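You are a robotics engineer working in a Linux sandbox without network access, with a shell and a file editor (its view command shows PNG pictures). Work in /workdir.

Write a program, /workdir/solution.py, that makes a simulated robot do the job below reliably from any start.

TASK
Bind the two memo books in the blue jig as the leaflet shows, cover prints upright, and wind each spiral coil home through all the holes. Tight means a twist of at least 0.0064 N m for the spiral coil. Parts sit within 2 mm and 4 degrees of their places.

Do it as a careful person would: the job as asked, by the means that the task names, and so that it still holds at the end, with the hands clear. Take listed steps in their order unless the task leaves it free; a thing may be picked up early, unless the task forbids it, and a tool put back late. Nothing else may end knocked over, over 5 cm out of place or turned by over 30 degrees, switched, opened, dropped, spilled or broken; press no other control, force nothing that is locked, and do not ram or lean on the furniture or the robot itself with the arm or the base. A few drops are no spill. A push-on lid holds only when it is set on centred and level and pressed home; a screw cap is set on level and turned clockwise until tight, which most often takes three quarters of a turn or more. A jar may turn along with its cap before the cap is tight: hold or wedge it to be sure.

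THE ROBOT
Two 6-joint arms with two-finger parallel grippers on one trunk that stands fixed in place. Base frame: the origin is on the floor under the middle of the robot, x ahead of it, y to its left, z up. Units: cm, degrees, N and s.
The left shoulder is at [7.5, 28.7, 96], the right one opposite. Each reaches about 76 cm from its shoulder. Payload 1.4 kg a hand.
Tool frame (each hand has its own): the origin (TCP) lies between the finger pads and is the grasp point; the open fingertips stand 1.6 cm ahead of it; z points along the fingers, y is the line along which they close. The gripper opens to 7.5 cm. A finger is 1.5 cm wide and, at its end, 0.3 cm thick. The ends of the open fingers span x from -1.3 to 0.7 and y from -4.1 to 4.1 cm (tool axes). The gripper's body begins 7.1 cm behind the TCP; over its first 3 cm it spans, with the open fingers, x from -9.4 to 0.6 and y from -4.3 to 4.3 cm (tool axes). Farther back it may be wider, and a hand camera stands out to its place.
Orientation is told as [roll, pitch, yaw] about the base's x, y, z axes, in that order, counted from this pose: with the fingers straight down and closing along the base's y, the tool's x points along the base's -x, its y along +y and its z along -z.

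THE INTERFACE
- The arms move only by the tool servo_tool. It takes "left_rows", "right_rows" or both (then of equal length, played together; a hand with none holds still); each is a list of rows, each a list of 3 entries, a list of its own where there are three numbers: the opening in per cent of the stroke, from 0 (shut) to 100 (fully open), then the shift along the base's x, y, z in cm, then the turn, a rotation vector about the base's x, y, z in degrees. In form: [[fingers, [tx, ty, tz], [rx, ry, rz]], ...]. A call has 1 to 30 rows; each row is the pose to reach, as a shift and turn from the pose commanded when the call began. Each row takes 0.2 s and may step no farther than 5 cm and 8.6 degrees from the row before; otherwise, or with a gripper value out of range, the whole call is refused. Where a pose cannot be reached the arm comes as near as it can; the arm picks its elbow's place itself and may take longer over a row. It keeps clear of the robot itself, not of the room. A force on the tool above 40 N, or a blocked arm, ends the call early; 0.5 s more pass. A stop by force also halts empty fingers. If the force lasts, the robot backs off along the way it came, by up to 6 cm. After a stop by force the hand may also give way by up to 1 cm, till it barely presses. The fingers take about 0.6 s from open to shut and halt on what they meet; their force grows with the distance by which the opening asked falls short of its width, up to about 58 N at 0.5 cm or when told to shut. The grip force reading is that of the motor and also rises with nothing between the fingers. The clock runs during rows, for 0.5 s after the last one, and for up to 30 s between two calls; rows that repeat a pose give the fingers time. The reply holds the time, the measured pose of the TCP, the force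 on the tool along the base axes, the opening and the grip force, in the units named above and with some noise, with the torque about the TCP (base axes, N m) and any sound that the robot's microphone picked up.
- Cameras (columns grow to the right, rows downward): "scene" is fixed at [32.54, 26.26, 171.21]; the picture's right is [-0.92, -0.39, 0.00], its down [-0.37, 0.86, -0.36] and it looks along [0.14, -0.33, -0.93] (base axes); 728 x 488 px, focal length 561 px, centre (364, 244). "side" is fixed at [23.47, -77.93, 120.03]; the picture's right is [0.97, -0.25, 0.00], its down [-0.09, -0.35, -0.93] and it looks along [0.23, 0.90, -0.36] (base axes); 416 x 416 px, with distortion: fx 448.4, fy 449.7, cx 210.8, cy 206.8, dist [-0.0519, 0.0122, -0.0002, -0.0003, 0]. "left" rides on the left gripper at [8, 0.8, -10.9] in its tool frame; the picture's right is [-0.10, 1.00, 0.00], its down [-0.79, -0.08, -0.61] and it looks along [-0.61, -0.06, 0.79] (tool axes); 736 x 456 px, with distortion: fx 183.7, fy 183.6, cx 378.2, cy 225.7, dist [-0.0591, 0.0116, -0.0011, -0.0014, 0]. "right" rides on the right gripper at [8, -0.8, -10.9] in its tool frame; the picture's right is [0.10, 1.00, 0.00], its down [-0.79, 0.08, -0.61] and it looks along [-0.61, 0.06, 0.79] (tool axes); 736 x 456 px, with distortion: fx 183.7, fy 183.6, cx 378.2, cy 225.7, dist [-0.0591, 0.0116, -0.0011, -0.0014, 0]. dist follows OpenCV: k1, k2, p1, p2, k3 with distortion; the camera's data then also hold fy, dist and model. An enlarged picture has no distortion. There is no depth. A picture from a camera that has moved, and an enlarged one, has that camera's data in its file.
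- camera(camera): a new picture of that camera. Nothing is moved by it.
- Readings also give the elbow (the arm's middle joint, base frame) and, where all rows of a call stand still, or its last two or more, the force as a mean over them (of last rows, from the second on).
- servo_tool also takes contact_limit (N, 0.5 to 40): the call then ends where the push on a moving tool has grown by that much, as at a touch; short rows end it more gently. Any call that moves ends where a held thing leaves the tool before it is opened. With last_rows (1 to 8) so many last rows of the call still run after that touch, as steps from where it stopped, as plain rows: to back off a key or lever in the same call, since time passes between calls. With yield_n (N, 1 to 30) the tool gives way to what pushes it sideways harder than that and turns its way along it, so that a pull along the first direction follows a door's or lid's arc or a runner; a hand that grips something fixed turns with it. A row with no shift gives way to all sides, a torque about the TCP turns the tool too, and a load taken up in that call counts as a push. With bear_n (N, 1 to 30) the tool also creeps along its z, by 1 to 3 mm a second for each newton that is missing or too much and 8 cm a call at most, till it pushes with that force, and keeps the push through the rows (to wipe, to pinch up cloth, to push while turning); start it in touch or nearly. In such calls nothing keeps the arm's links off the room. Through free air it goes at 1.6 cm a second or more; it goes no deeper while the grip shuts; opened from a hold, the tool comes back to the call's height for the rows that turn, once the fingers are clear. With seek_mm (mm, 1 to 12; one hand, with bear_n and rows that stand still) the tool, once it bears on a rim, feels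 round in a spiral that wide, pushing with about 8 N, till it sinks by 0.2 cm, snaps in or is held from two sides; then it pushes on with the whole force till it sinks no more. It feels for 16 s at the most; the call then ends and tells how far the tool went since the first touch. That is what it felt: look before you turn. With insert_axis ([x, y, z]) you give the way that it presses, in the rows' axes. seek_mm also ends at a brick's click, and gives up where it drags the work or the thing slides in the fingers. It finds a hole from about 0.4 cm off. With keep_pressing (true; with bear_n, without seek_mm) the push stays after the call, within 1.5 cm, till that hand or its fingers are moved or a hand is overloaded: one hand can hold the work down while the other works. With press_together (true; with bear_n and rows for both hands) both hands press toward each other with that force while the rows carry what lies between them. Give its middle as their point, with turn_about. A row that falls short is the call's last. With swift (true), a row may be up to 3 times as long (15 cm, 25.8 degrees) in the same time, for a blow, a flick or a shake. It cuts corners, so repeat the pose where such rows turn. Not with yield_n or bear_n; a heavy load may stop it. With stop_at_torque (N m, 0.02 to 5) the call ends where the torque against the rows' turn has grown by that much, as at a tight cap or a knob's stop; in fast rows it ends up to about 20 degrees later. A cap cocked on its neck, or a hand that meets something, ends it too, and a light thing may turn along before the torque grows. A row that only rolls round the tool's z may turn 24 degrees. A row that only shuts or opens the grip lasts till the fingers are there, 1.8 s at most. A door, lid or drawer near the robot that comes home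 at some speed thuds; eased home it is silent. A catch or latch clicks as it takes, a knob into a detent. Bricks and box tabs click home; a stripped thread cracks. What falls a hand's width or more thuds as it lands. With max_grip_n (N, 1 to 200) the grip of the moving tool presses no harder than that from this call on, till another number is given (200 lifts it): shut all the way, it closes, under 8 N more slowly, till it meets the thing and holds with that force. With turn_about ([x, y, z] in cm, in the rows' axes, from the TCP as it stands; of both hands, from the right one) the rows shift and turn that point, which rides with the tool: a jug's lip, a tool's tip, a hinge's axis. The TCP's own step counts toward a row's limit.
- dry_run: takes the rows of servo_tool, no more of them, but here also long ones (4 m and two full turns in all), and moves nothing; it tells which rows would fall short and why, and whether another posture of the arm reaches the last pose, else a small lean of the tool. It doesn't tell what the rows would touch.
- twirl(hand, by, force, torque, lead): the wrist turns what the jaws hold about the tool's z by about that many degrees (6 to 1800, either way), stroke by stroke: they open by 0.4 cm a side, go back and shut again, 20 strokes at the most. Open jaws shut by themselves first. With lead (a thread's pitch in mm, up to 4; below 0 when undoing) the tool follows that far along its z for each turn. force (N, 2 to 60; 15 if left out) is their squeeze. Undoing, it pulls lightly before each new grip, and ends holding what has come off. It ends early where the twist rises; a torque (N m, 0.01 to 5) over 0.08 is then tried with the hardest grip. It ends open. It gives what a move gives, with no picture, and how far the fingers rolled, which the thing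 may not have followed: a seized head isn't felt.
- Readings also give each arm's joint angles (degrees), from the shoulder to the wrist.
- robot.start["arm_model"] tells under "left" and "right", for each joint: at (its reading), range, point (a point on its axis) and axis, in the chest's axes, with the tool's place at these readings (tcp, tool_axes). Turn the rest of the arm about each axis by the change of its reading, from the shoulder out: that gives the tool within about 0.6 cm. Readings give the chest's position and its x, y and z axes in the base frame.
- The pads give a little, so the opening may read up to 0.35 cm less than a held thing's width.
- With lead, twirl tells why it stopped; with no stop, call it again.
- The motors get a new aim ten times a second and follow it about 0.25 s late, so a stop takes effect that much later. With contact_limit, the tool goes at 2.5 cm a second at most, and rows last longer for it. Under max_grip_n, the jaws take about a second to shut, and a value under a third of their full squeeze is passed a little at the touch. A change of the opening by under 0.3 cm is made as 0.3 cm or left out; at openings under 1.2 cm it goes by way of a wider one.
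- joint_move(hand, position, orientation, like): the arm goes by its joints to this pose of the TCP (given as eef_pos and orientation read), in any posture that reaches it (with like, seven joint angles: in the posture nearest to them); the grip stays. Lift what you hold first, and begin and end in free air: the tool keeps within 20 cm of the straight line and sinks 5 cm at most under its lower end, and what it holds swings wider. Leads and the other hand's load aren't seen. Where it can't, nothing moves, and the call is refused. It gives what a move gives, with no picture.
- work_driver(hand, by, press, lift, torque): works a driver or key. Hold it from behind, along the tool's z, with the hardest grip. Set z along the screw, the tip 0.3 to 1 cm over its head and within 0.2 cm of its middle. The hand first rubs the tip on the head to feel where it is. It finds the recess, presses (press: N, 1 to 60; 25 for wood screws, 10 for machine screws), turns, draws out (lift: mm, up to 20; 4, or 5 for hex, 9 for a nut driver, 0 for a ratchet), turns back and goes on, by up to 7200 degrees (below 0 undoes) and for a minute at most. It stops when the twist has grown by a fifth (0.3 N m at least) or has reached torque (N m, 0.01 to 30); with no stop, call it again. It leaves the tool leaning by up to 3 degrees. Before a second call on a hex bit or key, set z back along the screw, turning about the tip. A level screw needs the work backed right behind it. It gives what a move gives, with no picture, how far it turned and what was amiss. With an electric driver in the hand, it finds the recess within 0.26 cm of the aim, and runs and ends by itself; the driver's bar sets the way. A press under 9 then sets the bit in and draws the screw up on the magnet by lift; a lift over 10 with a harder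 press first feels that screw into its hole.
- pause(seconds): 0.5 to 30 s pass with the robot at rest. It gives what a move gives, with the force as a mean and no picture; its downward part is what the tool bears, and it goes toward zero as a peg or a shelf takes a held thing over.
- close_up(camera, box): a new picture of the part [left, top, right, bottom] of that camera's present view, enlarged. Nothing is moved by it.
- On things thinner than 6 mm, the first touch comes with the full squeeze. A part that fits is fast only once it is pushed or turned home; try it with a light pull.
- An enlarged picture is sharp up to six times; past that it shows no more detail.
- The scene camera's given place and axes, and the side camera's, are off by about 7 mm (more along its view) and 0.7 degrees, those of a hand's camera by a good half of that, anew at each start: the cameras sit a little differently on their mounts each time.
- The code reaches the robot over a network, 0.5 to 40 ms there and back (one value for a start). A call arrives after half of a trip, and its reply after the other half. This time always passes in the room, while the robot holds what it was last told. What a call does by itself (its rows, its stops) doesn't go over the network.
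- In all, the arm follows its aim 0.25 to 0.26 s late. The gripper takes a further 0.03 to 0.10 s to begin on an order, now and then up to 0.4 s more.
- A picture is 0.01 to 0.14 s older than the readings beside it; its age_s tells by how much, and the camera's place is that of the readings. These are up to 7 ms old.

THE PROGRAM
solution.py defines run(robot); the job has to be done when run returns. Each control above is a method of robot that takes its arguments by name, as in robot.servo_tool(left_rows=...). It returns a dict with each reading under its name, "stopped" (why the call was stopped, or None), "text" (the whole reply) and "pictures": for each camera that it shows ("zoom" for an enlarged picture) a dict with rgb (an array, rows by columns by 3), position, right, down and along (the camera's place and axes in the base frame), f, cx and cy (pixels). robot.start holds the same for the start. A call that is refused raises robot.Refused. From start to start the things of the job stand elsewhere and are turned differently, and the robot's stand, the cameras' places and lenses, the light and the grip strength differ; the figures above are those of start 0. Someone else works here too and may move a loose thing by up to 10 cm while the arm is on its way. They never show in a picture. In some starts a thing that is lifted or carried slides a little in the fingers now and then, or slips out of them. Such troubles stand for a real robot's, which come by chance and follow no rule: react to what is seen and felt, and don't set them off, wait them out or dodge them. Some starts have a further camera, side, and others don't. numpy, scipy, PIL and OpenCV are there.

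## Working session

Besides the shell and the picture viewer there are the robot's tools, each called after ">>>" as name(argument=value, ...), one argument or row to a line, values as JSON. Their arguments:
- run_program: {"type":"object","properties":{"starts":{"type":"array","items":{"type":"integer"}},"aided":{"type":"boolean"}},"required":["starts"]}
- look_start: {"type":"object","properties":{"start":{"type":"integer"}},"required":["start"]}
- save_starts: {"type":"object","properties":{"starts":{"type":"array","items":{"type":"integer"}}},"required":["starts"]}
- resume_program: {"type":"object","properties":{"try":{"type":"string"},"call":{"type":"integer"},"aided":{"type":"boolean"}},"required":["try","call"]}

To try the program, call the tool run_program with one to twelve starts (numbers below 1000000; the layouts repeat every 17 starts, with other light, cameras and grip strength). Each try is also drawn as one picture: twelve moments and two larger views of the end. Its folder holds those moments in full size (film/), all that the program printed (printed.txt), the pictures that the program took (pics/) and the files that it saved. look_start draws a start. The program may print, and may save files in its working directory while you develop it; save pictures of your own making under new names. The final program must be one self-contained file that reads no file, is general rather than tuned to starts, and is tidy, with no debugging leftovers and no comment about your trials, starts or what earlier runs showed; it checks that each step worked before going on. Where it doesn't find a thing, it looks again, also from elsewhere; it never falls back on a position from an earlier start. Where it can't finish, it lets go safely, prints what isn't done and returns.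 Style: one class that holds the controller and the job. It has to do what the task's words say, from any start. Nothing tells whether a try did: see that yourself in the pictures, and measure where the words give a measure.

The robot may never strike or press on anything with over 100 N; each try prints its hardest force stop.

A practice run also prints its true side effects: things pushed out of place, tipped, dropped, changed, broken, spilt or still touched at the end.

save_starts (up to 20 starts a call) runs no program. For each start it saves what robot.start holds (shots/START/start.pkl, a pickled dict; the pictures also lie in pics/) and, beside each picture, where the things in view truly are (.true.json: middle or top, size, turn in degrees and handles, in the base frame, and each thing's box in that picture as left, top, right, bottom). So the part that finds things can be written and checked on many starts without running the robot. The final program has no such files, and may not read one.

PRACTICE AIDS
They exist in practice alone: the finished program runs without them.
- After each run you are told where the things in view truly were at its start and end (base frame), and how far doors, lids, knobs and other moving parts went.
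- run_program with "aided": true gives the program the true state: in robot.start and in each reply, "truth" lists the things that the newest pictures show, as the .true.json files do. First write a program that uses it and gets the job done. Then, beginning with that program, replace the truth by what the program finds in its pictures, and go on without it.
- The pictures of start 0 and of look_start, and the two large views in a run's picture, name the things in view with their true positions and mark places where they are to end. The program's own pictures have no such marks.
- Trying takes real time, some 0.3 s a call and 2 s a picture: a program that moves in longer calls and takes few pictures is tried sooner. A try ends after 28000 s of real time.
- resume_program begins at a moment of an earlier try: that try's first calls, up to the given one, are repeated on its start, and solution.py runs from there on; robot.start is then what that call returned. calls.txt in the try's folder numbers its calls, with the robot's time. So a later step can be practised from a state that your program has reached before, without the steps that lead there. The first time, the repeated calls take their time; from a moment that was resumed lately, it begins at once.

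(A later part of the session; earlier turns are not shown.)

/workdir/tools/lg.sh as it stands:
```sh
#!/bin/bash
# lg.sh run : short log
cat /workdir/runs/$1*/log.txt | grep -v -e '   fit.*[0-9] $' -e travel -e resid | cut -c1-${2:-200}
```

>>> run_program(
  starts=[38,36,46,18,20,23],
)

```text
start 38: the program ran to its end; ended at 858 s after 454 calls; force stops 0; side effects: none; picture: runs/061_start38/film.png
truly, at the start (base frame, cm): back board middle [49.7, 32.0, 78.4], turned -87.0 degrees; squared block middle [46.1, 31.8, 78.4], turned -87.0 degrees; ruled block middle [42.5, 31.6, 78.4], turned -87.0 degrees; front cover middle [38.9, 31.4, 78.4], turned -87.0 degrees; back board middle [56.1, -10.1, 78.4], turned -80.0 degrees; squared block middle [52.5, -10.7, 78.4], turned -80.0 degrees; ruled block middle [49.0, -11.4, 78.4], turned -80.0 degrees; front cover middle [45.5, -12.0, 78.4], turned -80.0 degrees; spiral coil middle [44.6, 11.0, 80.1], turned -98.0 degrees; spiral coil middle [43.5, 3.1, 80.1], turned -98.0 degrees; sheet rack middle [44.3, 31.7, 75.3], turned -87.0 degrees; peg board middle [44.0, 7.0, 76.1], turned -98.0 degrees; type galley middle [51.5, -65.5, 74.4], turned -90.0 degrees; sheet rack middle [50.8, -11.0, 75.3], turned -80.0 degrees
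truly, at the end (base frame, cm): back board middle [62.4, 17.0, 79.3], turned -90.0 degrees; squared block middle [62.1, 17.0, 79.4], turned -90.0 degrees; ruled block middle [61.7, 17.0, 79.5], turned -90.0 degrees; front cover middle [61.4, 17.0, 79.6], turned -90.0 degrees; back board middle [62.2, 1.6, 79.4], turned -91.0 degrees; squared block middle [62.0, 1.6, 79.5], turned -91.0 degrees; ruled block middle [61.6, 1.6, 79.6], turned -92.0 degrees; front cover middle [61.5, 1.3, 80.3], turned -91.0 degrees; spiral coil middle [44.6, 11.0, 80.1], turned -98.0 degrees; spiral coil middle [43.5, 3.1, 80.1], turned -98.0 degrees; sheet rack middle [44.0, 31.6, 75.3], turned -87.0 degrees; sheet rack middle [51.5, -12.0, 75.3], turned -77.0 degrees; peg board middle [44.0, 7.0, 76.1], turned -98.0 degrees; leaflet middle [78.2, 13.5, 87.3], turned -78.0 degrees; parts bin middle [22.0, 64.0, 109.3], turned 0.0 degrees
call 89 TROUBLE the right hand has missed its sheet
call 291 TROUBLE the left arm didn't get through a move
call 343 TROUBLE a sheet doesn't go down into the right trough
call 387 TROUBLE a pose is out of the right arm's reach
call 416 TROUBLE a pose is out of the right arm's reach
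call 445 TROUBLE a pose is out of the right arm's reach
Stopped: a pose is out of the right arm's reach. Not done: laying the cover of the right book; binding the left book; binding the right book.

start 36: the program ran to its end; ended at 4 s after 5 calls; force stops 0; side effects: none; picture: runs/061_start36/film.png
truly, at the start (base frame, cm): back board middle [35.5, 33.0, 78.4], turned -87.0 degrees; squared block middle [31.9, 32.8, 78.4], turned -87.0 degrees; ruled block middle [28.3, 32.6, 78.4], turned -87.0 degrees; front cover middle [24.7, 32.4, 78.4], turned -87.0 degrees; back board middle [35.5, -7.5, 78.4], turned -71.0 degrees; squared block middle [32.1, -8.6, 78.4], turned -71.0 degrees; ruled block middle [28.7, -9.8, 78.4], turned -71.0 degrees; front cover middle [25.3, -11.0, 78.4], turned -71.0 degrees; spiral coil middle [26.1, 16.6, 80.1], turned -83.0 degrees; spiral coil middle [27.0, 8.7, 80.1], turned -83.0 degrees; sheet rack middle [30.1, 32.7, 75.3], turned -87.0 degrees; sheet rack middle [30.4, -9.2, 75.3], turned -71.0 degrees; peg board middle [26.6, 12.7, 76.1], turned -83.0 degrees; leaflet middle [67.2, 5.8, 87.3], turned -89.0 degrees; parts bin middle [7.0, 64.0, 109.3], turned 0.0 degrees
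truly, at the end (base frame, cm): back board middle [35.5, 33.0, 78.4], turned -87.0 degrees; squared block middle [31.9, 32.8, 78.4], turned -87.0 degrees; ruled block middle [28.3, 32.6, 78.4], turned -87.0 degrees; front cover middle [24.7, 32.4, 78.4], turned -87.0 degrees; back board middle [35.5, -7.5, 78.4], turned -71.0 degrees; squared block middle [32.1, -8.6, 78.4], turned -71.0 degrees; ruled block middle [28.7, -9.8, 78.4], turned -71.0 degrees; front cover middle [25.3, -11.0, 78.4], turned -71.0 degrees; spiral coil middle [26.1, 16.6, 80.1], turned -83.0 degrees; spiral coil middle [27.0, 8.7, 80.1], turned -83.0 degrees; sheet rack middle [30.4, -9.2, 75.3], turned -71.0 degrees; peg board middle [26.6, 12.7, 76.1], turned -83.0 degrees; sheet rack middle [30.1, 32.7, 75.3], turned -87.0 degrees; leaflet middle [67.2, 5.8, 87.3], turned -89.0 degrees
call 2 TROUBLE the left arm didn't get through a move
Stopped: 100.13333333333334 is not a number from 0 to 100. Not done: finding the jig and the parts; laying the back board of the left book; laying the back board of the right book; laying the squared block of the left book; laying the squared block of the right book; laying the ruled block of the left book; laying the ruled block of the right book; laying the cover of the left book; laying the cover of the right book; binding the left book; binding the right book.
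Clearing the hands was cut short: 100.13333333333334 is not a number from 0 to 100.
Clearing the hands was cut short: 100.13333333333334 is not a number from 0 to 100.

start 46: the program ran to its end; ended at 995 s after 478 calls; force stops 0; side effects: none; picture: runs/061_start46/film.png
truly, at the start (base frame, cm): back board middle [39.5, 26.6, 78.4], turned -96.0 degrees; squared block middle [35.9, 27.0, 78.4], turned -96.0 degrees; ruled block middle [32.3, 27.4, 78.4], turned -96.0 degrees; front cover middle [28.7, 27.7, 78.4], turned -96.0 degrees; back board middle [39.7, -26.0, 78.4], turned -100.0 degrees; squared block middle [36.2, -25.4, 78.4], turned -100.0 degrees; ruled block middle [32.6, -24.8, 78.4], turned -100.0 degrees; front cover middle [29.1, -24.2, 78.4], turned -100.0 degrees; spiral coil middle [36.0, -4.1, 80.1], turned -67.0 degrees; spiral coil middle [39.2, -11.4, 80.1], turned -67.0 degrees; sheet rack middle [34.1, 27.2, 75.3], turned -96.0 degrees; sheet rack middle [34.4, -25.1, 75.3], turned -100.0 degrees; peg board middle [37.6, -7.7, 76.1], turned -67.0 degrees; leaflet middle [64.6, 7.6, 87.3], turned -97.0 degrees; type galley middle [36.5, -75.5, 74.4], turned -90.0 degrees
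truly, at the end (base frame, cm): back board middle [47.4, 7.1, 79.3], turned -90.0 degrees; squared block middle [47.1, 7.0, 79.4], turned -90.0 degrees; ruled block middle [46.7, 7.0, 79.5], turned -90.0 degrees; front cover middle [46.4, 7.0, 79.6], turned -90.0 degrees; back board middle [47.3, -8.3, 79.3], turned -90.0 degrees; squared block middle [47.1, -8.4, 79.4], turned -90.0 degrees; ruled block middle [46.7, -8.4, 79.5], turned -90.0 degrees; front cover middle [46.4, -8.4, 79.6], turned -90.0 degrees; spiral coil middle [47.3, 13.3, 81.0], turned -50.0 degrees; spiral coil middle [47.3, -2.1, 81.0], turned -69.0 degrees; sheet rack middle [34.9, -25.2, 75.3], turned -101.0 degrees; peg board middle [37.6, -7.7, 76.1], turned -65.0 degrees; sheet rack middle [34.3, 27.1, 75.3], turned -97.0 degrees; leaflet middle [64.6, 7.6, 87.3], turned -97.0 degrees
Both books are bound.

start 18: the program ran to its end; ended at 687 s after 379 calls; force stops 0; side effects: none; picture: runs/061_start18/film.png
truly, at the start (base frame, cm): back board middle [42.8, 25.0, 78.4], turned -96.0 degrees; squared block middle [39.3, 25.4, 78.4], turned -96.0 degrees; ruled block middle [35.7, 25.8, 78.4], turned -96.0 degrees; front cover middle [32.1, 26.2, 78.4], turned -96.0 degrees; back board middle [40.2, -16.8, 78.4], turned -93.0 degrees; squared block middle [36.6, -16.7, 78.4], turned -93.0 degrees; ruled block middle [33.0, -16.5, 78.4], turned -93.0 degrees; front cover middle [29.4, -16.3, 78.4], turned -93.0 degrees; spiral coil middle [36.4, 12.4, 80.1], turned -113.0 degrees; spiral coil middle [33.3, 5.0, 80.1], turned -113.0 degrees; peg board middle [34.8, 8.7, 76.1], turned -113.0 degrees; sheet rack middle [37.5, 25.6, 75.3], turned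 -96.0 degrees; sheet rack middle [34.8, -16.6, 75.3], turned -93.0 degrees; leaflet middle [66.7, -4.8, 87.3], turned -87.0 degrees
truly, at the end (base frame, cm): back board middle [52.4, 12.0, 79.3], turned -90.0 degrees; squared block middle [52.1, 12.0, 79.4], turned -90.0 degrees; ruled block middle [51.7, 12.0, 79.5], turned -90.0 degrees; front cover middle [45.1, 12.0, 74.6], turned -92.0 degrees; back board middle [52.4, -3.3, 79.3], turned -90.0 degrees; squared block middle [52.1, -3.4, 79.4], turned -90.0 degrees; ruled block middle [51.7, -3.4, 79.5], turned -90.0 degrees; front cover middle [29.1, -16.2, 78.4], turned -93.0 degrees; spiral coil middle [36.4, 12.4, 80.1], turned -113.0 degrees; spiral coil middle [33.3, 5.0, 80.1], turned -113.0 degrees; sheet rack middle [34.5, -16.5, 75.3], turned -93.0 degrees; sheet rack middle [37.0, 25.6, 75.3], turned -95.0 degrees; peg board middle [34.8, 8.7, 76.1], turned -113.0 degrees; leaflet middle [66.7, -4.8, 87.3], turned -87.0 degrees; parts bin middle [12.0, 59.0, 109.3], turned 0.0 degrees
call 322 TROUBLE a sheet of the left book isn't in its seat
call 338 TROUBLE a sheet of the left book isn't in its seat
call 354 TROUBLE a sheet of the left book isn't in its seat
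call 370 TROUBLE a sheet of the left book isn't in its seat
Stopped: a sheet of the left book isn't in its seat. Not done: laying the cover of the left book; laying the cover of the right book; binding the left book; binding the right book.

start 20: the program ran to its end; ended at 1595 s after 691 calls; force stops 0; side effects: none; picture: runs/061_start20/film.png
truly, at the start (base frame, cm): back board middle [43.8, 23.6, 78.4], turned -103.0 degrees; squared block middle [40.3, 24.5, 78.4], turned -103.0 degrees; ruled block middle [36.8, 25.3, 78.4], turned -103.0 degrees; front cover middle [33.3, 26.1, 78.4], turned -103.0 degrees; back board middle [45.8, -8.8, 78.4], turned -63.0 degrees; squared block middle [42.6, -10.5, 78.4], turned -63.0 degrees; ruled block middle [39.4, -12.1, 78.4], turned -63.0 degrees; front cover middle [36.2, -13.8, 78.4], turned -63.0 degrees; spiral coil middle [36.0, 10.2, 80.1], turned -119.0 degrees; spiral coil middle [32.2, 3.2, 80.1], turned -119.0 degrees; peg board middle [34.1, 6.7, 76.1], turned -119.0 degrees; sheet rack middle [38.5, 24.8, 75.3], turned -103.0 degrees; sheet rack middle [41.0, -11.3, 75.3], turned -63.0 degrees; leaflet middle [70.2, 13.4, 87.3], turned -89.0 degrees
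truly, at the end (base frame, cm): back board middle [52.4, 17.1, 79.3], turned -90.0 degrees; squared block middle [52.1, 17.0, 79.4], turned -90.0 degrees; ruled block middle [51.7, 17.0, 79.5], turned -90.0 degrees; front cover middle [51.4, 17.1, 79.6], turned -90.0 degrees; back board middle [52.3, 1.6, 79.4], turned -90.0 degrees; squared block middle [52.0, 1.7, 79.4], turned -90.0 degrees; ruled block middle [51.7, 1.6, 79.5], turned -90.0 degrees; front cover middle [46.8, 1.3, 77.1], turned -90.0 degrees; spiral coil middle [52.3, 23.4, 81.0], turned -104.0 degrees; spiral coil middle [59.8, 8.6, 74.9], turned -180.0 degrees; sheet rack middle [38.9, 24.7, 75.3], turned -104.0 degrees; sheet rack middle [40.6, -5.1, 75.3], turned -90.0 degrees; peg board middle [34.6, 5.9, 76.1], turned -123.0 degrees; leaflet middle [70.2, 13.4, 87.3], turned -89.0 degrees; parts bin middle [12.0, 64.0, 109.3], turned 0.0 degrees
call 193 TROUBLE the right arm didn't get through a move
call 498 TROUBLE the left arm didn't get through a move
call 600 TROUBLE the coil of the right book doesn't turn
call 641 TROUBLE the coil of the right book doesn't turn
call 682 TROUBLE the coil of the right book doesn't turn
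Stopped: the coil of the right book doesn't turn. Not done: binding the right book.

start 23: the program ran to its end; ended at 975 s after 468 calls; force stops 0; side effects: none; picture: runs/061_start23/film.png
truly, at the start (base frame, cm): back board middle [56.7, 32.7, 78.4], turned -64.0 degrees; squared block middle [53.5, 31.1, 78.4], turned -64.0 degrees; ruled block middle [50.2, 29.5, 78.4], turned -64.0 degrees; front cover middle [47.0, 27.9, 78.4], turned -64.0 degrees; back board middle [48.7, -17.4, 78.4], turned -100.0 degrees; squared block middle [45.1, -16.8, 78.4], turned -100.0 degrees; ruled block middle [41.6, -16.2, 78.4], turned -100.0 degrees; front cover middle [38.0, -15.5, 78.4], turned -100.0 degrees; spiral coil middle [41.5, 6.8, 80.1], turned -56.0 degrees; spiral coil middle [46.0, 0.1, 80.1], turned -56.0 degrees; sheet rack middle [43.3, -16.5, 75.3], turned -100.0 degrees; peg board middle [43.8, 3.4, 76.1], turned -56.0 degrees; sheet rack middle [51.9, 30.3, 75.3], turned -64.0 degrees; parts bin middle [17.0, 59.0, 109.3], turned 0.0 degrees
truly, at the end (base frame, cm): back board middle [57.4, 12.1, 79.3], turned -90.0 degrees; squared block middle [57.1, 12.0, 79.4], turned -90.0 degrees; ruled block middle [56.7, 12.0, 79.5], turned -90.0 degrees; front cover middle [56.4, 12.0, 79.6], turned -90.0 degrees; back board middle [57.4, -3.3, 79.3], turned -90.0 degrees; squared block middle [57.1, -3.4, 79.4], turned -90.0 degrees; ruled block middle [56.7, -3.4, 79.5], turned -90.0 degrees; front cover middle [56.4, -3.4, 79.6], turned -90.0 degrees; spiral coil middle [57.3, 18.3, 81.0], turned -55.0 degrees; spiral coil middle [57.3, 3.0, 81.0], turned -71.0 degrees; sheet rack middle [42.4, -16.3, 75.3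], turned -102.0 degrees; peg board middle [43.7, 3.6, 76.1], turned -56.0 degrees; sheet rack middle [51.4, 30.0, 75.3], turned -62.0 degrees; parts bin middle [17.0, 59.0, 109.3], turned 0.0 degrees
Both books are bound.
```

```bash
cd /workdir; tools/lg.sh 061_start38 170 | grep -v '^== \(closing\|lifted\|over\)' | head -150
```

```text
== step finding the jig and the parts call 0 t=0.0
   seek jig 0.8 61.4 11.2 0
   seek left rack 0.69 45.19 31.89 0
   seek right rack 0.76 52.1 -11.32 9
   seek peg board 0.89 44.93 6.72 -9
== step laying the back board of the left book call 32 t=58.2
   plan left 0 0.51 [28, 1] 0 -18
   width 0.06 held [-0.21  0.03 -0.17  0.12  0.38 -0.2 ]
   down [ -0.03  -0.18   2.33  -1.9  -33.52   0.65] floor 0.11
   down [  0.1    0.12   0.02   0.58 -32.42   0.69] floor 0.11
== down left call 68 t=107.1
== laid left call 70 t=112.6
   plan press 0.0 [14, 28, 0]
== pressed left call 76 t=122.1
   error left 0 [ 0.07 -0.03 -0.  ]
== step laying the back board of the right book call 78 t=127.9
   plan right 0 5.39 [45, -1] 5 -22
   width 0.0 held [ 0.88 -0.12 -0.46 -0.6  -1.95  0.44]
   TROUBLE the right hand has missed its sheet
   seek right rack 0.75 52.55 -11.26 18
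   plan right 0 7.44 [28, 1] 7 -26
   width 0.09 held [ 0.06 -0.07  0.02 -0.04  0.02 -0.21]
   down [  0.28  -0.44   0.25   0.41 -41.18   0.27] floor 0.13
== down right call 125 t=215.8
== laid right call 127 t=221.4
   plan press 1.07 [22, 38, 0]
== pressed right call 133 t=232.1
   error right 0 [ 0.02 -0.05 -0.03]
== step laying the squared block of the left book call 135 t=237.7
   plan left 1 0.33 [28, 1] 0 -14
   width 0.34 held [-0.   -0.03 -0.12 -0.09  0.07  0.09]
   down [  0.15   0.13   0.23   1.01 -28.64   0.68] floor 0.19
== down left call 159 t=273.1
== laid left call 161 t=278.4
   plan press 0.04 [14, 28, 0]
== pressed left call 167 t=290.3
   error left 1 [-0.05 -0.07 -0.01]
== step laying the squared block of the right book call 169 t=295.9
   plan right 1 1.97 [36, 1] 3 -22
   width 0.34 held [-0.08 -0.12 -0.07  0.05  0.06 -0.05]
   down [  0.07  -0.17   0.11   0.87 -36.97   0.37] floor 0.24
== down right call 192 t=330.9
== laid right call 194 t=336.5
   plan press 1.14 [22, 38, 0]
== pressed right call 200 t=348.1
   error right 1 [ 0.   -0.01  0.02]
== step laying the ruled block of the left book call 202 t=353.5
   plan left 2 1.18 [36, -3] 0 -14
   width 0.34 held [ 0.06 -0.06 -0.13 -0.07  0.07 -0.  ]
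   down [  0.07   0.03   0.32   0.89 -28.74   0.68] floor 0.31
== down left call 225 t=386.3
== laid left call 227 t=391.2
   plan press 0.05 [14, 28, 0]
== pressed left call 233 t=402.5
   error left 2 [-0.04 -0.08 -0.04]
== step laying the ruled block of the right book call 235 t=407.9
   plan right 2 1.37 [36, 1] 0 -22
   width 0.34 held [-0.02 -0.06 -0.18  0.11  0.19 -0.39]
   down [  0.14  -0.15   0.54   1.15 -36.94   0.39] floor 0.46
== down right call 256 t=440.4
== laid right call 258 t=445.9
   plan press 1.13 [22, 38, 0]
== pressed right call 264 t=456.9
   error right 2 [-0.08 -0.01  0.02]
== step laying the cover of the left book call 266 t=462.3
   plan left 3 0.9 [28, -3] 0 -14
   width 0.06 held [-0.    0.08 -0.06  0.    0.18  0.47]
   down [  0.1    0.09   0.62   1.23 -28.72   0.68] floor 0.62
== down left call 288 t=493.5
   call 289 servo_tool SHORT left hand out of reach, approached as far as the arm can: row 1 (row 1: the arm can't take that pose from this posture; short by 0.0 cm and 3
   call 290 servo_tool SHORT left hand out of reach, approached as far as the arm can: row 9 (row 9: the arm can't take that pose from this posture; short by 0.6 cm and 0
   TROUBLE the left arm didn't get through a move
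   plan press 0.04 [14, 28, 0]
== pressed left call 302 t=525.0
   error left 3 [ 0.06 -0.07 -0.04]
== step laying the cover of the right book call 304 t=530.4
   plan right 3 1.22 [45, 1] 0 -18
   width 0.06 held [ 0.02  0.12 -0.09  0.4   0.13 -0.21]
   down [  0.07  -0.75   0.82   0.02 -32.91  -0.24] floor 0.64
   down [  0.02  -0.95   0.84   0.13 -32.53  -0.22] floor 0.64
   down [  0.11  -1.36   0.64   0.16 -32.63  -0.11] floor 0.64
   TROUBLE a sheet doesn't go down into the right trough
   down [  0.17  -0.68   0.67  -0.1  -32.75  -0.25] floor 0.64
== down right call 360 t=611.0
== laid right call 362 t=615.9
   plan press 0.67 [22, 28, 0]
== pressed right call 368 t=626.8
   error right 3 [-0.35  0.81  0.37]
   touch 1.76 left [6.9 2.3 6.9 0.  6.  0.  6.7 0.  6.7 2.3]
   plan press 0.67 [22, 28, 0]
== pressed right call 385 t=674.7
   touch 9.48 right [-1.63  3.41 -1.63  1.11 -1.63 -0.6  -1.63  0.5  -1.63  2.8 ]
   TROUBLE a pose is out of the right arm's reach
   plan press 0.77 [22, 28, 0]
== pressed right call 398 t=708.1
   error right 3 [-0.37  0.82  0.38]
   touch 1.76 left [6.9 2.3 6.9 0.  6.  0.  6.7 0.  6.7 2.3]
   plan press 0.73 [22, 28, 0]
== pressed right call 414 t=755.4
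   touch 9.56 right [-1.61  3.42 -1.61  1.12 -1.61 -0.6  -1.61  0.5  -1.61  2.8 ]
   TROUBLE a pose is out of the right arm's reach
   plan press 0.79 [22, 28, 0]
== pressed right call 427 t=788.8
   error right 3 [-0.37  0.82  0.35]
   touch 1.76 left [6.9 2.3 6.9 0.  6.  0.  6.7 0.  6.7 2.3]
   plan press 0.8 [22, 28, 0]
== pressed right call 443 t=835.8
   touch 9.5 right [-1.72  3.42 -1.72  1.12 -1.72 -0.6  -1.72  0.5  -1.72  2.8 ]
   TROUBLE a pose is out of the right arm's reach
```

```bash
cd /workdir; cat runs/061_start36/log.txt | cut -c1-400; head -5 runs/061_start36/calls.txt | cut -c1-300
```

```text
== step finding the jig and the parts call 0 t=0.0
   travel left room -0.19 need -0.34 0 0 q [ 32.66   4.4   91.03  64.82 102.23  30.53]
   call 1 servo_tool SHORT left hand out of reach, approached as far as the arm can: row 12 (row 12: the arm would meet the other arm; short by 0.3 cm and 0.0 degrees)
   TROUBLE the left arm didn't get through a move
1 3.1 s servo_tool
2 3.8 s joint_move
```

```bash
cd /workdir; grep -n "step laying the cover of the left" runs/061_start18/log.txt; sed -n '/step laying the cover of the left/,/TROUBLE/p' runs/061_start18/log.txt | cut -c1-190; tools/lg.sh 061_start18 150 | grep -e down -e error -e TROUBLE -e touch -e 'plan l' -e 'plan r' | head -50
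```

```text
229:== step laying the cover of the left book call 231 t=374.3
== step laying the cover of the left book call 231 t=374.3
   plan left 3 0.34 [20, 1] 0 -14
   travel left room 1.56 need 2.0 13 13 q [  3.49   6.   125.46  51.64  70.35 -92.41]
   fit112 l left rack [-0.15 -0.09 -0.14  0.09 -0.23 -0.02] sd [0.01 0.01 0.03 0.17 0.12 0.09] share 0.67 surprise 2 
   fit113 l left rack [ 0.12  0.02 -0.02  0.09 -0.08 -0.03] sd [0.01 0.01 0.03 0.18 0.12 0.09] share 0.65 surprise 2 
== closing left call 238 t=388.3
   width 0.06 held [-0.15  0.06 -0.05  0.04  0.55 -0.29]
== lifted left call 240 t=392.6
   travel left room 1.5 need 1.35 0 0 q [ 21.99  32.35  87.98  41.65  76.81 -68.48]
   fit114 l jig [-0.19 -0.16  0.13 -0.22  0.11 -0.4 ] sd [0.04 0.05 0.34 0.93 0.68 0.15] share 0.59 surprise 1 
   fit115 r jig [ 0.02  0.02  0.02 -0.11  0.    0.05] sd [0.18 0.16 0.16 0.22 0.69 0.35] share 0.63 surprise 0 
   fit116 r left load [ 0.06  0.08 -0.03  0.41 -0.2   0.05] sd [0.07 0.11 0.09 0.24 0.19 0.16] share 1.00 surprise 1 
   fit117 r jig [-0.01  0.01 -0.01 -0.08 -0.01  0.  ] sd [0.14 0.12 0.13 0.18 0.55 0.25] share 0.54 surprise 0 
   fit118 r left load [-0.05  0.21 -0.2   0.26  0.11  0.06] sd [0.07 0.11 0.09 0.25 0.18 0.16] share 0.99 surprise 1 
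   fit119 l jig [-0.06 -0.05  0.02 -0.2   0.04 -0.03] sd [0.06 0.05 0.38 1.07 0.91 0.22] share 0.61 surprise 1 
   fit120 l left load [-0.04 -0.13  0.14  0.1  -0.09 -0.12] sd [0.13 0.6  1.34 3.74 0.74 0.46] share 0.36 surprise 2 
== over left call 246 t=398.3
   fit121 r jig [ 0.   -0.03 -0.01  0.03 -0.25 -0.06] sd [0.11 0.1  0.11 0.16 0.43 0.18] share 0.62 surprise 2 
   fit122 r left load [ 0.    0.16 -0.28 -0.85  0.51  0.08] sd [0.94 1.43 1.09 1.9  1.22 1.65] share 0.96 surprise 2 
   down [  0.18  -0.37   0.7   -1.   -28.55   0.21] floor 0.62
== down left call 254 t=409.4
== laid left call 256 t=414.1
   plan press 0.04 [14, 28, 0]
   travel left room 2.0 need 1.48 0 4 q [ 19.01  33.67  90.48  35.38  68.46 -69.99]
   fit123 l jig [ 0.07  0.09  0.13 -0.16  0.13  0.35] sd [0.02 0.02 0.09 0.37 0.5  0.09] share 0.47 surprise 2 
== pressed left call 262 t=425.1
   travel left room 3.1 need 1.84 0 0 q [ 15.84 -19.69 118.5   49.06  75.62 -20.45]
   fit124 l jig [ 0.16  0.18 -0.14  0.23  0.38  0.27] sd [0.05 0.03 0.06 0.17 0.51 0.15] share 0.60 surprise 2 
   fit125 l left sheet [-0.22 -0.39  0.71 -1.88 -0.68 -1.29] sd [0.17 0.07 0.06 0.27 0.73 0.65] share 0.91 surprise 22 
   error left 3 [-0.53  0.88  0.47]
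   touch 0.76 left [6.9 2.3 6.9 0.  6.  0.  6.7 0.  6.7 2.3]
   travel right room 10.43 need 2.0 0 0 q [ 20.77 -11.91 108.8   57.46  95.76   5.73]
   travel left room 0.8 need 0.65 0 0 q [13.28 48.92 62.65 56.18 93.94 13.39]
   fit126 l jig [ 0.18  0.18  0.36  0.2  -0.29 -0.21] sd [0.01 0.01 0.02 0.11 0.29 0.04] share 0.66 surprise 2 
   travel left room 1.93 need 0.66 0 0 q [ 15.88 -19.73 118.51  49.04  75.74 -20.38]
   travel right room 10.05 need 2.0 0 0 q [ 35.18 -13.28 113.98  41.6   87.12  -8.75]
   plan press 0.03 [14, 28, 0]
   travel left room 2.0 need 1.85 0 0 q [ 18.7   33.83  90.18  35.59  68.55 -69.8 ]
   fit127 l jig [-0.11 -0.2   0.17 -0.05  0.11 -0.07] sd [0.02 0.02 0.08 0.32 0.49 0.09] share 0.42 surprise 1 
== pressed left call 280 t=468.2
   touch 0.14 left [-1.41  3.48 -1.41  1.18 -1.41 -0.6  -1.41  0.5  -1.41  2.8 ]
   travel right room 10.41 need 2.0 0 0 q [ 20.82 -11.95 108.82  57.54  95.73   5.72]
   travel left room 1.44 need 1.29 0 0 q [ 18.06  57.82  41.79  72.95  63.93 -69.06]
   fit128 l jig [-0.19  0.01  0.42  0.09 -0.39 -0.12] sd [0.02 0.06 0.07 0.33 0.5  0.09] share 0.18 surprise 4 BAD
   travel left room 2.37 need 1.42 0 0 q [ 15.93 -19.76 118.55  49.03  75.75 -20.3 ]
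   travel right room 10.05 need 2.0 0 0 q [ 35.16 -13.34 114.02  41.65  87.08  -8.79]
   travel left room 7.43 need 2.0 0 0 q [ 15.93 -19.76 118.55  49.03  75.75 -20.3 ]
   fit129 l jig [ 0.12 -0.   -0.    0.13  0.29  0.11] sd [0.05 0.03 0.05 0.16 0.5  0.15] share 0.60 surprise 2 
   fit130 l left sheet [-0.24 -0.36  0.69 -2.06 -0.7  -1.32] sd [0.2  0.08 0.06 0.3  0.78 0.74] share 0.91 surprise 23 
   error left 3 [-0.51  0.88  0.42]
   touch 0.76 left [6.9 2.3 6.9 0.  6.  0.  6.7 0.  6.7 2.3]
   travel right room 10.41 need 2.0 0 0 q [ 20.8  -11.98 108.85  57.57  95.72   5.71]
   travel left room 0.8 need 0.65 0 0 q [13.28 48.96 62.39 56.4  93.94 13.41]
   fit131 l jig [ 0.2   0.21  0.26  0.21 -0.31 -0.09] sd [0.01 0.02 0.03 0.11 0.29 0.05] share 0.67 surprise 1 
   travel left room 1.95 need 0.68 0 0 q [ 15.95 -19.76 118.49  49.06  75.8  -20.31]
   travel right room 10.06 need 2.0 0 0 q [ 35.15 -13.37 114.04  41.68  87.07  -8.8 ]
   plan press 0.02 [14, 28, 0]
   travel left room 2.0 need 1.85 0 0 q [ 18.71  33.81  90.1   35.67  68.57 -69.78]
   fit132 l jig [-0.15 -0.24  0.13 -0.11  0.12 -0.17] sd [0.02 0.02 0.08 0.33 0.49 0.09] share 0.42 surprise 1 
== pressed left call 306 t=531.5
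   touch 0.09 left [-1.56  3.48 -1.56  1.18 -1.56 -0.6  -1.56  0.5  -1.56  2.8 ]
   travel right room 10.39 need 2.0 0 0 q [ 20.84 -11.99 108.85  57.6   95.71   5.71]
   travel left room 1.44 need 1.29 0 0 q [ 18.22  58.07  41.24  73.16  63.95 -68.89]
   fit133 l jig [-0.25  0.02  0.37  0.13 -0.3  -0.12] sd [0.02 0.06 0.07 0.34 0.5  0.09] share 0.21 surprise 5 BAD
   travel left room 2.39 need 1.44 0 0 q [ 15.98 -19.77 118.51  49.05  75.8  -20.26]
   travel right room 10.06 need 2.0 0 0 q [ 35.14 -13.4  114.07  41.7   87.06  -8.81]
   travel left room 7.43 need 2.0 0 0 q [ 15.98 -19.77 118.51  49.05  75.8  -20.26]
   fit134 l jig [ 0.06  0.   -0.17  0.    0.27  0.11] sd [0.05 0.03 0.05 0.16 0.49 0.15] share 0.63 surprise 1 
   fit135 l left sheet [-0.02  0.32 -1.39 -2.26 -0.24  0.06] sd [0.87 0.34 0.29 1.26 3.72 2.96] share 0.45 surprise 13 BAD
   fit136 r jig [ 0.09  0.18  0.11  0.13 -0.47  0.09] sd [0.11 0.1  0.11 0.17 0.43 0.18] share 0.62 surprise 2 
   fit137 r left sheet [-0.02 -0.03 -1.18 -2.36 -0.36 -0.11] sd [1.94 1.85 0.78 1.2  1.63 3.19] share 0.46 surprise 10 BAD
   watch 0.0 [36, 12, 8]
   travel left room 4.59 need 2.0 0 0 q [  8.63   4.87 151.9  -37.12  66.38 -12.04]
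   fit138 l jig [ 0.42  0.02  0.05  0.21 -0.37  0.15] sd [0.04 0.03 0.03 0.09 0.58 0.16] share 0.35 surprise 2 
   fit139 l left sheet [-0.05 -0.55  0.47 -3.19 -0.37 -0.09] sd [1.   0.6  0.21 0.67 1.88 4.04] share 0.43 surprise 5 BAD
   error left 3 9.0
   TROUBLE a sheet of the left book isn't in its seat
   plan left 0 0.02 [28, 1] 0 -14
   down [  0.08   0.05   2.18  -0.66 -29.99   1.58] floor 0.1
   down [  0.27   0.12   2.1   -1.09 -30.03   0.86] floor 0.1
   down [  0.14   0.18   0.19  -0.36 -28.77   0.07] floor 0.1
== down left call 70 t=106.0
   error left 0 [ 0.07 -0.04  0.05]
   plan right 0 0.08 [28, 1] 0 -14
   down [  0.14  -0.36   0.06   0.16 -28.92  -0.02] floor 0.1
== down right call 103 t=156.7
   error right 0 [ 0.1  -0.05 -0.06]
   plan left 1 0.03 [28, 1] 0 -14
   down [  0.16   0.16   0.08   0.66 -28.73   0.96] floor 0.19
== down left call 132 t=205.0
   error left 1 [ 0.03 -0.03  0.02]
   plan right 1 0.05 [28, 1] 0 -14
   down [  0.08  -0.18   0.14   1.04 -28.81   0.36] floor 0.19
== down right call 161 t=252.8
   error right 1 [-0.02 -0.01 -0.01]
   plan left 2 0.03 [28, 1] 0 -14
   down [  0.16   0.14   0.21   0.84 -28.7    0.61] floor 0.31
== down left call 191 t=304.9
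   error left 2 [-0.03 -0.07 -0.07]
   plan right 2 0.04 [28, 1] 0 -14
   down [  0.13  -0.26   0.51   0.67 -29.27   0.52] floor 0.31
== down right call 221 t=353.8
   error right 2 [-0.02 -0.04 -0.05]
   plan left 3 0.34 [20, 1] 0 -14
   down [  0.18  -0.37   0.7   -1.   -28.55   0.21] floor 0.62
== down left call 254 t=409.4
   error left 3 [-0.53  0.88  0.47]
   touch 0.76 left [6.9 2.3 6.9 0.  6.  0.  6.7 0.  6.7 2.3]
   touch 0.14 left [-1.41  3.48 -1.41  1.18 -1.41 -0.6  -1.41  0.5  -1.41  2.8 ]
   error left 3 [-0.51  0.88  0.42]
   touch 0.76 left [6.9 2.3 6.9 0.  6.  0.  6.7 0.  6.7 2.3]
   touch 0.09 left [-1.56  3.48 -1.56  1.18 -1.56 -0.6  -1.56  0.5  -1.56  2.8 ]
   error left 3 9.0
   TROUBLE a sheet of the left book isn't in its seat
   error left 3 9.0
   TROUBLE a sheet of the left book isn't in its seat
   error left 3 9.0
   TROUBLE a sheet of the left book isn't in its seat
   error left 3 9.0
   TROUBLE a sheet of the left book isn't in its seat
```

```bash
cd /workdir; tools/lg.sh 061_start20 260 | grep -v '^== \(closing\|lifted\|over\|down\|laid\|pressed\)' | grep -v 'plan press' | head -150
```

```text
== step finding the jig and the parts call 0 t=0.0
   seek jig 0.83 50.2 9.6 0
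   seek left rack 0.76 40.3 25.53 -9
   seek right rack 0.72 41.48 -11.22 27
   seek peg board 0.88 35.11 6.04 -27
== step laying the back board of the left book call 32 t=54.2
   plan left 0 0.01 [28, 1] 0 -14
   width 0.06 held [-0.18 -0.1  -0.02 -0.15  0.58  0.04]
   down [  0.14   0.24   0.31  -0.91 -28.81   1.07] floor 0.1
   error left 0 [ 0.07 -0.02 -0.02]
== step laying the back board of the right book call 62 t=102.8
   plan right 0 0.02 [28, 1] 0 -14
   width 0.06 held [-0.06  0.07 -0.16  0.09  0.43 -0.04]
   down [ -0.16  -0.12   0.13   0.18 -28.73   0.44] floor 0.1
   error right 0 [ 0.05 -0.06 -0.05]
== step laying the squared block of the left book call 92 t=153.9
   plan left 1 0.08 [28, 1] 0 -14
   width 0.34 held [-0.19  0.06 -0.09 -0.06  0.61  0.13]
   down [  0.08   0.15   0.15   1.08 -28.92   0.56] floor 0.19
   error left 1 [-0.01 -0.06 -0.  ]
== step laying the squared block of the right book call 122 t=203.6
   plan right 1 0.03 [28, 1] 0 -14
   width 0.34 held [ 0.02 -0.07 -0.15  0.28  0.02  0.09]
   down [ -0.07  -0.07   0.25   0.75 -28.88   0.51] floor 0.19
   error right 1 [ 0.1  -0.02 -0.05]
== step laying the ruled block of the left book call 153 t=257.0
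   plan left 2 0.05 [28, 1] 0 -14
   width 0.34 held [-0.15  0.05 -0.07 -0.08  0.36  0.02]
   down [  0.1    0.13   0.3    1.3  -28.85   0.72] floor 0.31
   error left 2 [-0.02 -0.06 -0.02]
== step laying the ruled block of the right book call 182 t=305.6
   plan right 2 0.03 [28, 1] 0 -14
   width 0.34 held [ 0.05  0.19 -0.08  0.32  0.04  0.08]
   call 193 servo_tool STOP stopped in row 13 (right hand): the held thing left the tool; the commanded pose is now the measured one st position: [-0.0, 0.0, 96.01]
chest axes: [[1.0, 0.0, 0.0], [0.0, 1.0, 0.0], [0.0, 0.0, 1.0]]
stopped in row 13 (right hand): the held thing left the tool; the commanded pose is now the measured one
   call 193 servo_tool SHORT stopped in row 13 (right hand): the held thing left the tool; the commanded pose is now the measured one
   TROUBLE the right arm didn't get through a move
   seek right rack 0.72 41.07 -5.5 0
   plan right 2 0.01 [28, 1] 0 -14
   width 0.34 held [ 0.15  0.14  0.24  0.23 -0.39  0.07]
   down [  0.     0.01   0.29   1.36 -28.64   0.13] floor 0.31
   error right 2 [ 0.14 -0.02 -0.04]
   touch 0.75 left [7.04 2.3  7.04 0.   6.   0.   6.7  0.   6.7  2.3 ]
   error right 2 [ 0.07 -0.02 -0.04]
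== step laying the cover of the left book call 260 t=454.1
   plan left 3 0.0 [28, 1] 0 -14
   width 0.06 held [-0.59  0.08 -0.17  0.36  0.33  0.76]
   down [  0.2   -0.38   2.92  -0.36 -29.6   -0.4 ] floor 0.62
   down [  0.2    0.1    0.74   0.47 -28.2   -0.04] floor 0.62
   error left 3 [ 0.07 -0.07 -0.05]
== step laying the cover of the right book call 306 t=520.9
   plan right 3 0.08 [28, 1] 0 -14
   width 0.08 held [-0.07 -0.06  0.13  0.16  0.04  0.01]
   down [ -0.08  -0.77   0.85  -1.04 -28.37  -0.35] floor 0.62
   down [ -0.15  -0.69   0.9   -0.77 -28.17  -0.23] floor 0.62
   error right 3 [-0.55 -0.7  -0.69]
== step binding the left book call 350 t=583.7
   plan coil 0.22 ['left', 40, 3.2] -15 0
   width 1.68 foot -0.17
== picked left call 368 t=613.6
   watch 0.0 [72, 12, 8]
   fit157 r jig [0. 0. 0. 0. 0. 0.] sd [4.47 4.47 4.47 4.47 4.47 4.47] share 0.00 surprise 0 BAD
   edge 7.7 [ 0.49 -0.31  2.16]
   ends165 [-0.25 -0.22] score 112
   edge 7.82 [ 0.43 -0.45  1.14]
   ends170 [-0.23 -0.23] score 107
== hover left call 381 t=630.3
   rake 385 -0.3 [ 0.1  -0.34 -0.03] 
   rake 386 0.55 [ 0.09  0.34 -0.03] 
   rake 387 -0.55 [-0.01 -0.73  0.07] 
   rake 388 0.5092644492271319 [ 0.09  0.05 -0.  ] 
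   rake 389 -0.3 [ 0.16 -0.52  0.18] 
   rake 390 0.6708744694897777 [0.38 0.27 0.04] 
   rake 391 -0.3 [ 0.35 -0.36  0.13] 
   rake 392 0.6785122018359572 [ 0.26  0.29 -0.09] 
   rake 393 -0.3 [ 0.47 -0.42  0.46] 
   rake 394 0.6712237476065928 [0.39 0.39 0.02] 
   rake 395 -0.3 [ 0.4  -0.62  0.18] 
   edge 7.74 [ 0.71 -1.01  1.63]
   ends175 [-0.23 -0.23] score 108
   rake 402 -0.33999999999999997 [ 0.25 -0.38  0.11] 
   rake 403 0.55 [ 0.13  0.35 -0.05] 
   rake 404 -0.55 [ 0.16 -0.89  0.36] 
   rake 405 0.5030773638760685 [0.28 0.1  0.02] 
   rake 406 -0.3 [ 0.26 -0.26  0.26] 
   rake 407 0.6272215850463818 [ 0.05  0.14 -0.12] 
   rake 408 -0.3115674935091948 [ 0.37 -0.47  0.15] 
   edge 7.78 [ 0.76 -0.76  1.56]
   ends180 [-0.23 -0.21] score 103
   rake 415 -0.37999999999999995 [ 0.1  -0.28 -0.07] 
   rake 416 0.55 [ 0.07  0.23 -0.06] 
   rake 417 -0.55 [ 0.06 -0.76  0.34] 
   rake 418 0.5857581372470217 [ 0.02  0.1  -0.21] 
   rake 419 -0.3 [ 0.03 -0.13  0.01] 
   edge 8.94 [ 0.05 -0.16  0.94]
   call 423 servo_tool SHORT left hand out of reach, approached as far as the arm can: row 1 (row 1: the arm can't take that pose from this posture; short by 0.0 cm and 3.0 degrees)
== caught left call 424 t=721.9
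   plan wind 0.12 left [60, 34]
   ends188 [-0.27 -0.27] score 354
   wind 430 down 0.35 
   ends192 [-1.82 -1.8 ] score 317
   wind 435 down 1.88 
   ends196 [-3.28 -3.28] score 286
   wind 440 down 3.36 
   ends200 [-4.79 -4.75] score 236
   wind 445 down 4.82 
   ends204 [-6.17 -6.14] score 202
   wind 450 down 6.22 
   ends208 [-7.03 -7.01] score 176
   ends212 [-7.1  -7.03] score 178
   wind 457 down 7.11 
== wound left call 457 t=852.8
   twist width 1.68
   wind 464 down 0.00 
   twist width 1.74
   wind 472 down 0.00 
   ends220 [-7.29 -7.25] score 180
   wind 475 down 7.32 
== tight left call 476 t=885.9
== step binding the right book call 478 t=894.8
   plan coil 1.66 ['left', 40, 4.4] -45 0
   width 1.68 foot -0.17
== picked left call 495 t=921.6
   call 497 servo_tool SHORT left hand out of reach, approached as far as the arm can: row 27 (row 27: the arm can't take that pose from this posture; short by 0.8 cm and 2.0 degrees)
   TROUBLE the left arm didn't get through a move
   watch 0.01 [72, 12, 8]
   edge 6.86 [-0.04 -0.18  2.86]
   ends238 [-0.21 -0.21] score 135
   edge 8.68 [-0.17 -0.33  2.02]
   ends243 [-0.59 -0.55] score 116
   fit245 r left load [-0.01  0.03  0.01 -0.03  0.01  0.01] sd [0.76 0.79 0.03 3.45 3.81 4.47] share 0.13 surprise 0 BAD
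== hover left call 518 t=966.0
   rake 522 -0.3 [-0.15 -0.2   0.51] 
   rake 523 0.55 [-0.1  -0.14  0.52] 
   rake 524 -0.55 [-0.01 -0.22  0.6 ] 
   rake 525 0.8422115706119886 [ 0.   -0.06  0.51] 
   rake 526 -0.5885158821218044 [ 0.03 -0.19  0.61] 
   rake 527 1.0769820423397416 [0.02 0.03 0.5 ] 
   rake 528 -0.6504401958916387 [ 0.08 -0.24  0.62] 
   rake 529 1.1 [0.08 0.1  0.55] 
   rake 530 -0.6819322108937438 [ 0.16 -0.21  0.64] 
   rake 531 1.1 [ 0.28 -0.06  0.48] 
   rake 532 -0.7299860620885384 [ 0.38 -0.25  0.62] 
   rake 533 1.1 [0.34 0.01 0.5 ] 
   rake 534 -0.753457121510863 [ 0.45 -0.23  0.64] 
   rake 535 1.1 [ 0.41 -0.05  0.5 ] 
   rake 536 -0.7887493089513752 [0.77 0.16 0.61] 
   edge 6.72 [ 1.47 -0.38  4.81]
   ends248 [-0.23 -0.23] score 58
```

```bash
cd /workdir; sed -n '/step laying the ruled block of the right/,/seek right/p' runs/061_start20/log.txt | cut -c1-190; sed -n '183,200p' runs/061_start20/calls.txt; ls runs/061_start20/pics | awk -F_ '$1>=183 && $1<=206'; ls runs/061_start20/film; cat tools/fm.py
```

```text
== step laying the ruled block of the right book call 182 t=305.6
   plan right 2 0.03 [28, 1] 0 -14
   travel right room 2.36 need 2.0 0 0 q [ 19.8   29.56  94.61  60.26  60.89 -95.37]
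   fit86 r right rack [-0.36  0.14 -0.06  0.09  0.01 -0.43] sd [0.01 0.01 0.02 0.13 0.11 0.07] share 0.72 surprise 2 
   fit87 r right rack [ 0.08  0.12 -0.02  0.03 -0.13  0.03] sd [0.01 0.01 0.02 0.12 0.1  0.08] share 0.71 surprise 3 
== closing right call 190 t=319.5
   width 0.34 held [ 0.05  0.19 -0.08  0.32  0.04  0.08]
== lifted right call 192 t=324.1
   travel right room 1.5 need 1.35 0 0 q [ 33.28  41.79  73.91  38.33  73.19 -53.81]
   call 193 servo_tool STOP stopped in row 13 (right hand): the held thing left the tool; the commanded pose is now the measured one st position: [-0.0, 0.0, 96.01]
chest axes: [[1.0, 0.0, 0.0], [0.0, 1.0, 0.0], [0.0, 0.0, 1.0]]
stopped in row 13 (right hand): the held thing left the tool; the commanded pose is now the measured one
   call 193 servo_tool SHORT stopped in row 13 (right hand): the held thing left the tool; the commanded pose is now the measured one
   TROUBLE the right arm didn't get through a move
   travel left room 7.23 need 2.0 0 0 q [  1.49 -20.63 118.94  54.03  66.5  -32.73]
   travel right room 7.62 need 2.0 0 0 q [ 41.8   -7.62 110.01  41.16  89.38   2.89]
   travel right room 10.25 need 2.0 0 0 q [42.15 14.4  80.69 78.52 95.31 43.77]
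   fit88 r jig [ 0.02 -0.29 -0.17 -0.39  0.03 -0.08] sd [0.2  0.09 0.23 0.83 2.32 0.77] share 0.44 surprise 0 
   seek right rack 0.72 41.07 -5.5 0
183 307.1 s servo_tool
184 313.3 s servo_tool
185 313.3 s close_up
186 315.2 s servo_tool
187 315.2 s close_up
188 317.2 s servo_tool
189 318.4 s servo_tool
190 319.5 s servo_tool
191 321.7 s servo_tool
192 324.1 s servo_tool
193 327.7 s servo_tool
194 328.8 s servo_tool
195 330.0 s servo_tool
196 330.9 s servo_tool
197 332.0 s servo_tool
198 334.7 s servo_tool
199 339.7 s servo_tool
200 343.7 s servo_tool
185_zoom.json
185_zoom.png
188_zoom.json
188_zoom.png
190_zoom.json
190_zoom.png
196_zoom.json
196_zoom.png
197_zoom.json
197_zoom.png
199_zoom.json
199_zoom.png
200_zoom.json
200_zoom.png
204_zoom.json
204_zoom.png
00_0s.png
01_55s.png
02_98s.png
03_161s.png
04_257s.png
05_394s.png
06_544s.png
07_709s.png
08_884s.png
09_1089s.png
10_1353s.png
11_1595s.png
import sys,glob,cv2,numpy as np
# fm.py run cols scale pattern|numbers...
run=sorted(glob.glob(f'/workdir/runs/{sys.argv[1]}*'))[0];cols=int(sys.argv[2]);sc=float(sys.argv[3]);fs=[]
for a in sys.argv[4:]:
    if a.replace('-','').isdigit():
        r=[int(v) for v in a.split('-')];fs+=[f'{run}/fit{k:03d}.jpg' for k in range(r[0],r[-1]+1)]
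    else:fs+=sorted(glob.glob(f'{run}/{a}'))
M=[]
for f in fs:
    im=cv2.imread(f)
    if im is None:continue
    k=min(736/im.shape[1],456/im.shape[0])*sc;im=cv2.resize(im,None,fx=k,fy=k,interpolation=cv2.INTER_AREA)
    m=np.zeros((int(456*sc)+2,int(736*sc)+2,3),'u1');m[:im.shape[0],:im.shape[1]]=im;M.append(m)
M+=[M[0]*0]*(-len(M)%cols)
cv2.imwrite('/workdir/v/a.png',np.vstack([np.hstack(M[i:i+cols]) for i in range(0,len(M),cols)]))
```

```bash
cd /workdir; for r in runs/05[0-6]* runs/061*; do [ -f $r/log.txt ] && { echo $r; sed -n '/step laying the cover of the left/,/step binding/p' $r/log.txt | grep -e '  down' -e error | cut -c1-90 | head -8; }; done
```

```text
runs/050_start1
runs/050_start5
   down [ -0.03  -0.13   0.77   0.11 -28.55  -0.1 ] floor 0.62
   error left 3 [ 0.03 -0.03 -0.04]
   down [  0.11  -0.14   0.9    0.54 -29.23   0.08] floor 0.62
   error right 3 [-0.01 -0.11 -0.09]
runs/050_start7
runs/050_start8
runs/051_start3
runs/052_start5
runs/053_start5
runs/054_start5
runs/055_start1
runs/055_start7
runs/056_start17
   down [  0.09   0.11   0.86   0.95 -32.58   0.57] floor 0.64
   error left 3 [ 0.04 -0.08 -0.07]
   down [ -0.07  -0.78   0.95  -0.36 -32.74  -0.43] floor 0.64
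   down [  0.22  -0.28   0.69   0.55 -32.94   0.2 ] floor 0.64
   error right 3 [-0.   -0.06 -0.05]
runs/056_start19
runs/056_start21
   down [ -0.16  -0.18   0.63   0.73 -28.01   0.17] floor 0.62
   error left 3 [ 0.03 -0.08 -0.07]
   down [ -0.24   0.1    1.06   0.68 -36.8    0.75] floor 0.65
   error right 3 [ 0.03 -0.08 -0.07]
runs/056_start25
   down [ -0.24  -0.3    0.65   0.36 -27.92   0.09] floor 0.62
   error left 3 [ 0.11 -0.01 -0.  ]
   down [ -0.24   0.06   0.95   0.39 -28.85   0.59] floor 0.62
   error right 3 [-0.01 -0.07 -0.04]
runs/056_start29
runs/056_start30
   down [  0.01  -0.01   0.89   1.01 -29.     0.42] floor 0.62
   error left 3 [ 0.04 -0.05 -0.03]
   down [ -0.84  -0.03   2.62  -0.72 -29.22  -0.04] floor 0.62
   down [ -0.3    0.17   1.    -0.07 -28.6    0.54] floor 0.62
   error right 3 [-0.02 -0.06 -0.04]
runs/061_start18
   down [  0.18  -0.37   0.7   -1.   -28.55   0.21] floor 0.62
   error left 3 [-0.53  0.88  0.47]
   error left 3 [-0.51  0.88  0.42]
   error left 3 9.0
   error left 3 9.0
   error left 3 9.0
   error left 3 9.0
runs/061_start20
   down [  0.2   -0.38   2.92  -0.36 -29.6   -0.4 ] floor 0.62
   down [  0.2    0.1    0.74   0.47 -28.2   -0.04] floor 0.62
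   error left 3 [ 0.07 -0.07 -0.05]
   down [ -0.08  -0.77   0.85  -1.04 -28.37  -0.35] floor 0.62
   down [ -0.15  -0.69   0.9   -0.77 -28.17  -0.23] floor 0.62
   error right 3 [-0.55 -0.7  -0.69]
runs/061_start23
   down [  0.09   0.1    0.76   0.84 -28.72   0.67] floor 0.62
   error left 3 [ 0.05 -0.09 -0.06]
   down [  0.04  -0.16   1.09   0.87 -29.35   0.72] floor 0.62
   error right 3 [-0.   -0.06 -0.06]
runs/061_start36
runs/061_start38
   down [  0.1    0.09   0.62   1.23 -28.72   0.68] floor 0.62
   error left 3 [ 0.06 -0.07 -0.04]
   down [  0.07  -0.75   0.82   0.02 -32.91  -0.24] floor 0.64
   down [  0.02  -0.95   0.84   0.13 -32.53  -0.22] floor 0.64
   down [  0.11  -1.36   0.64   0.16 -32.63  -0.11] floor 0.64
   down [  0.17  -0.68   0.67  -0.1  -32.75  -0.25] floor 0.64
   error right 3 [-0.35  0.81  0.37]
   error right 3 [-0.37  0.82  0.38]
runs/061_start46
   down [  0.06   0.     0.84   0.34 -29.08   0.24] floor 0.62
   error left 3 [ 0.06 -0.06 -0.03]
   down [ -0.23   0.1    0.98   1.12 -24.67   0.99] floor 0.6
   error right 3 [-0.02 -0.07 -0.08]
```

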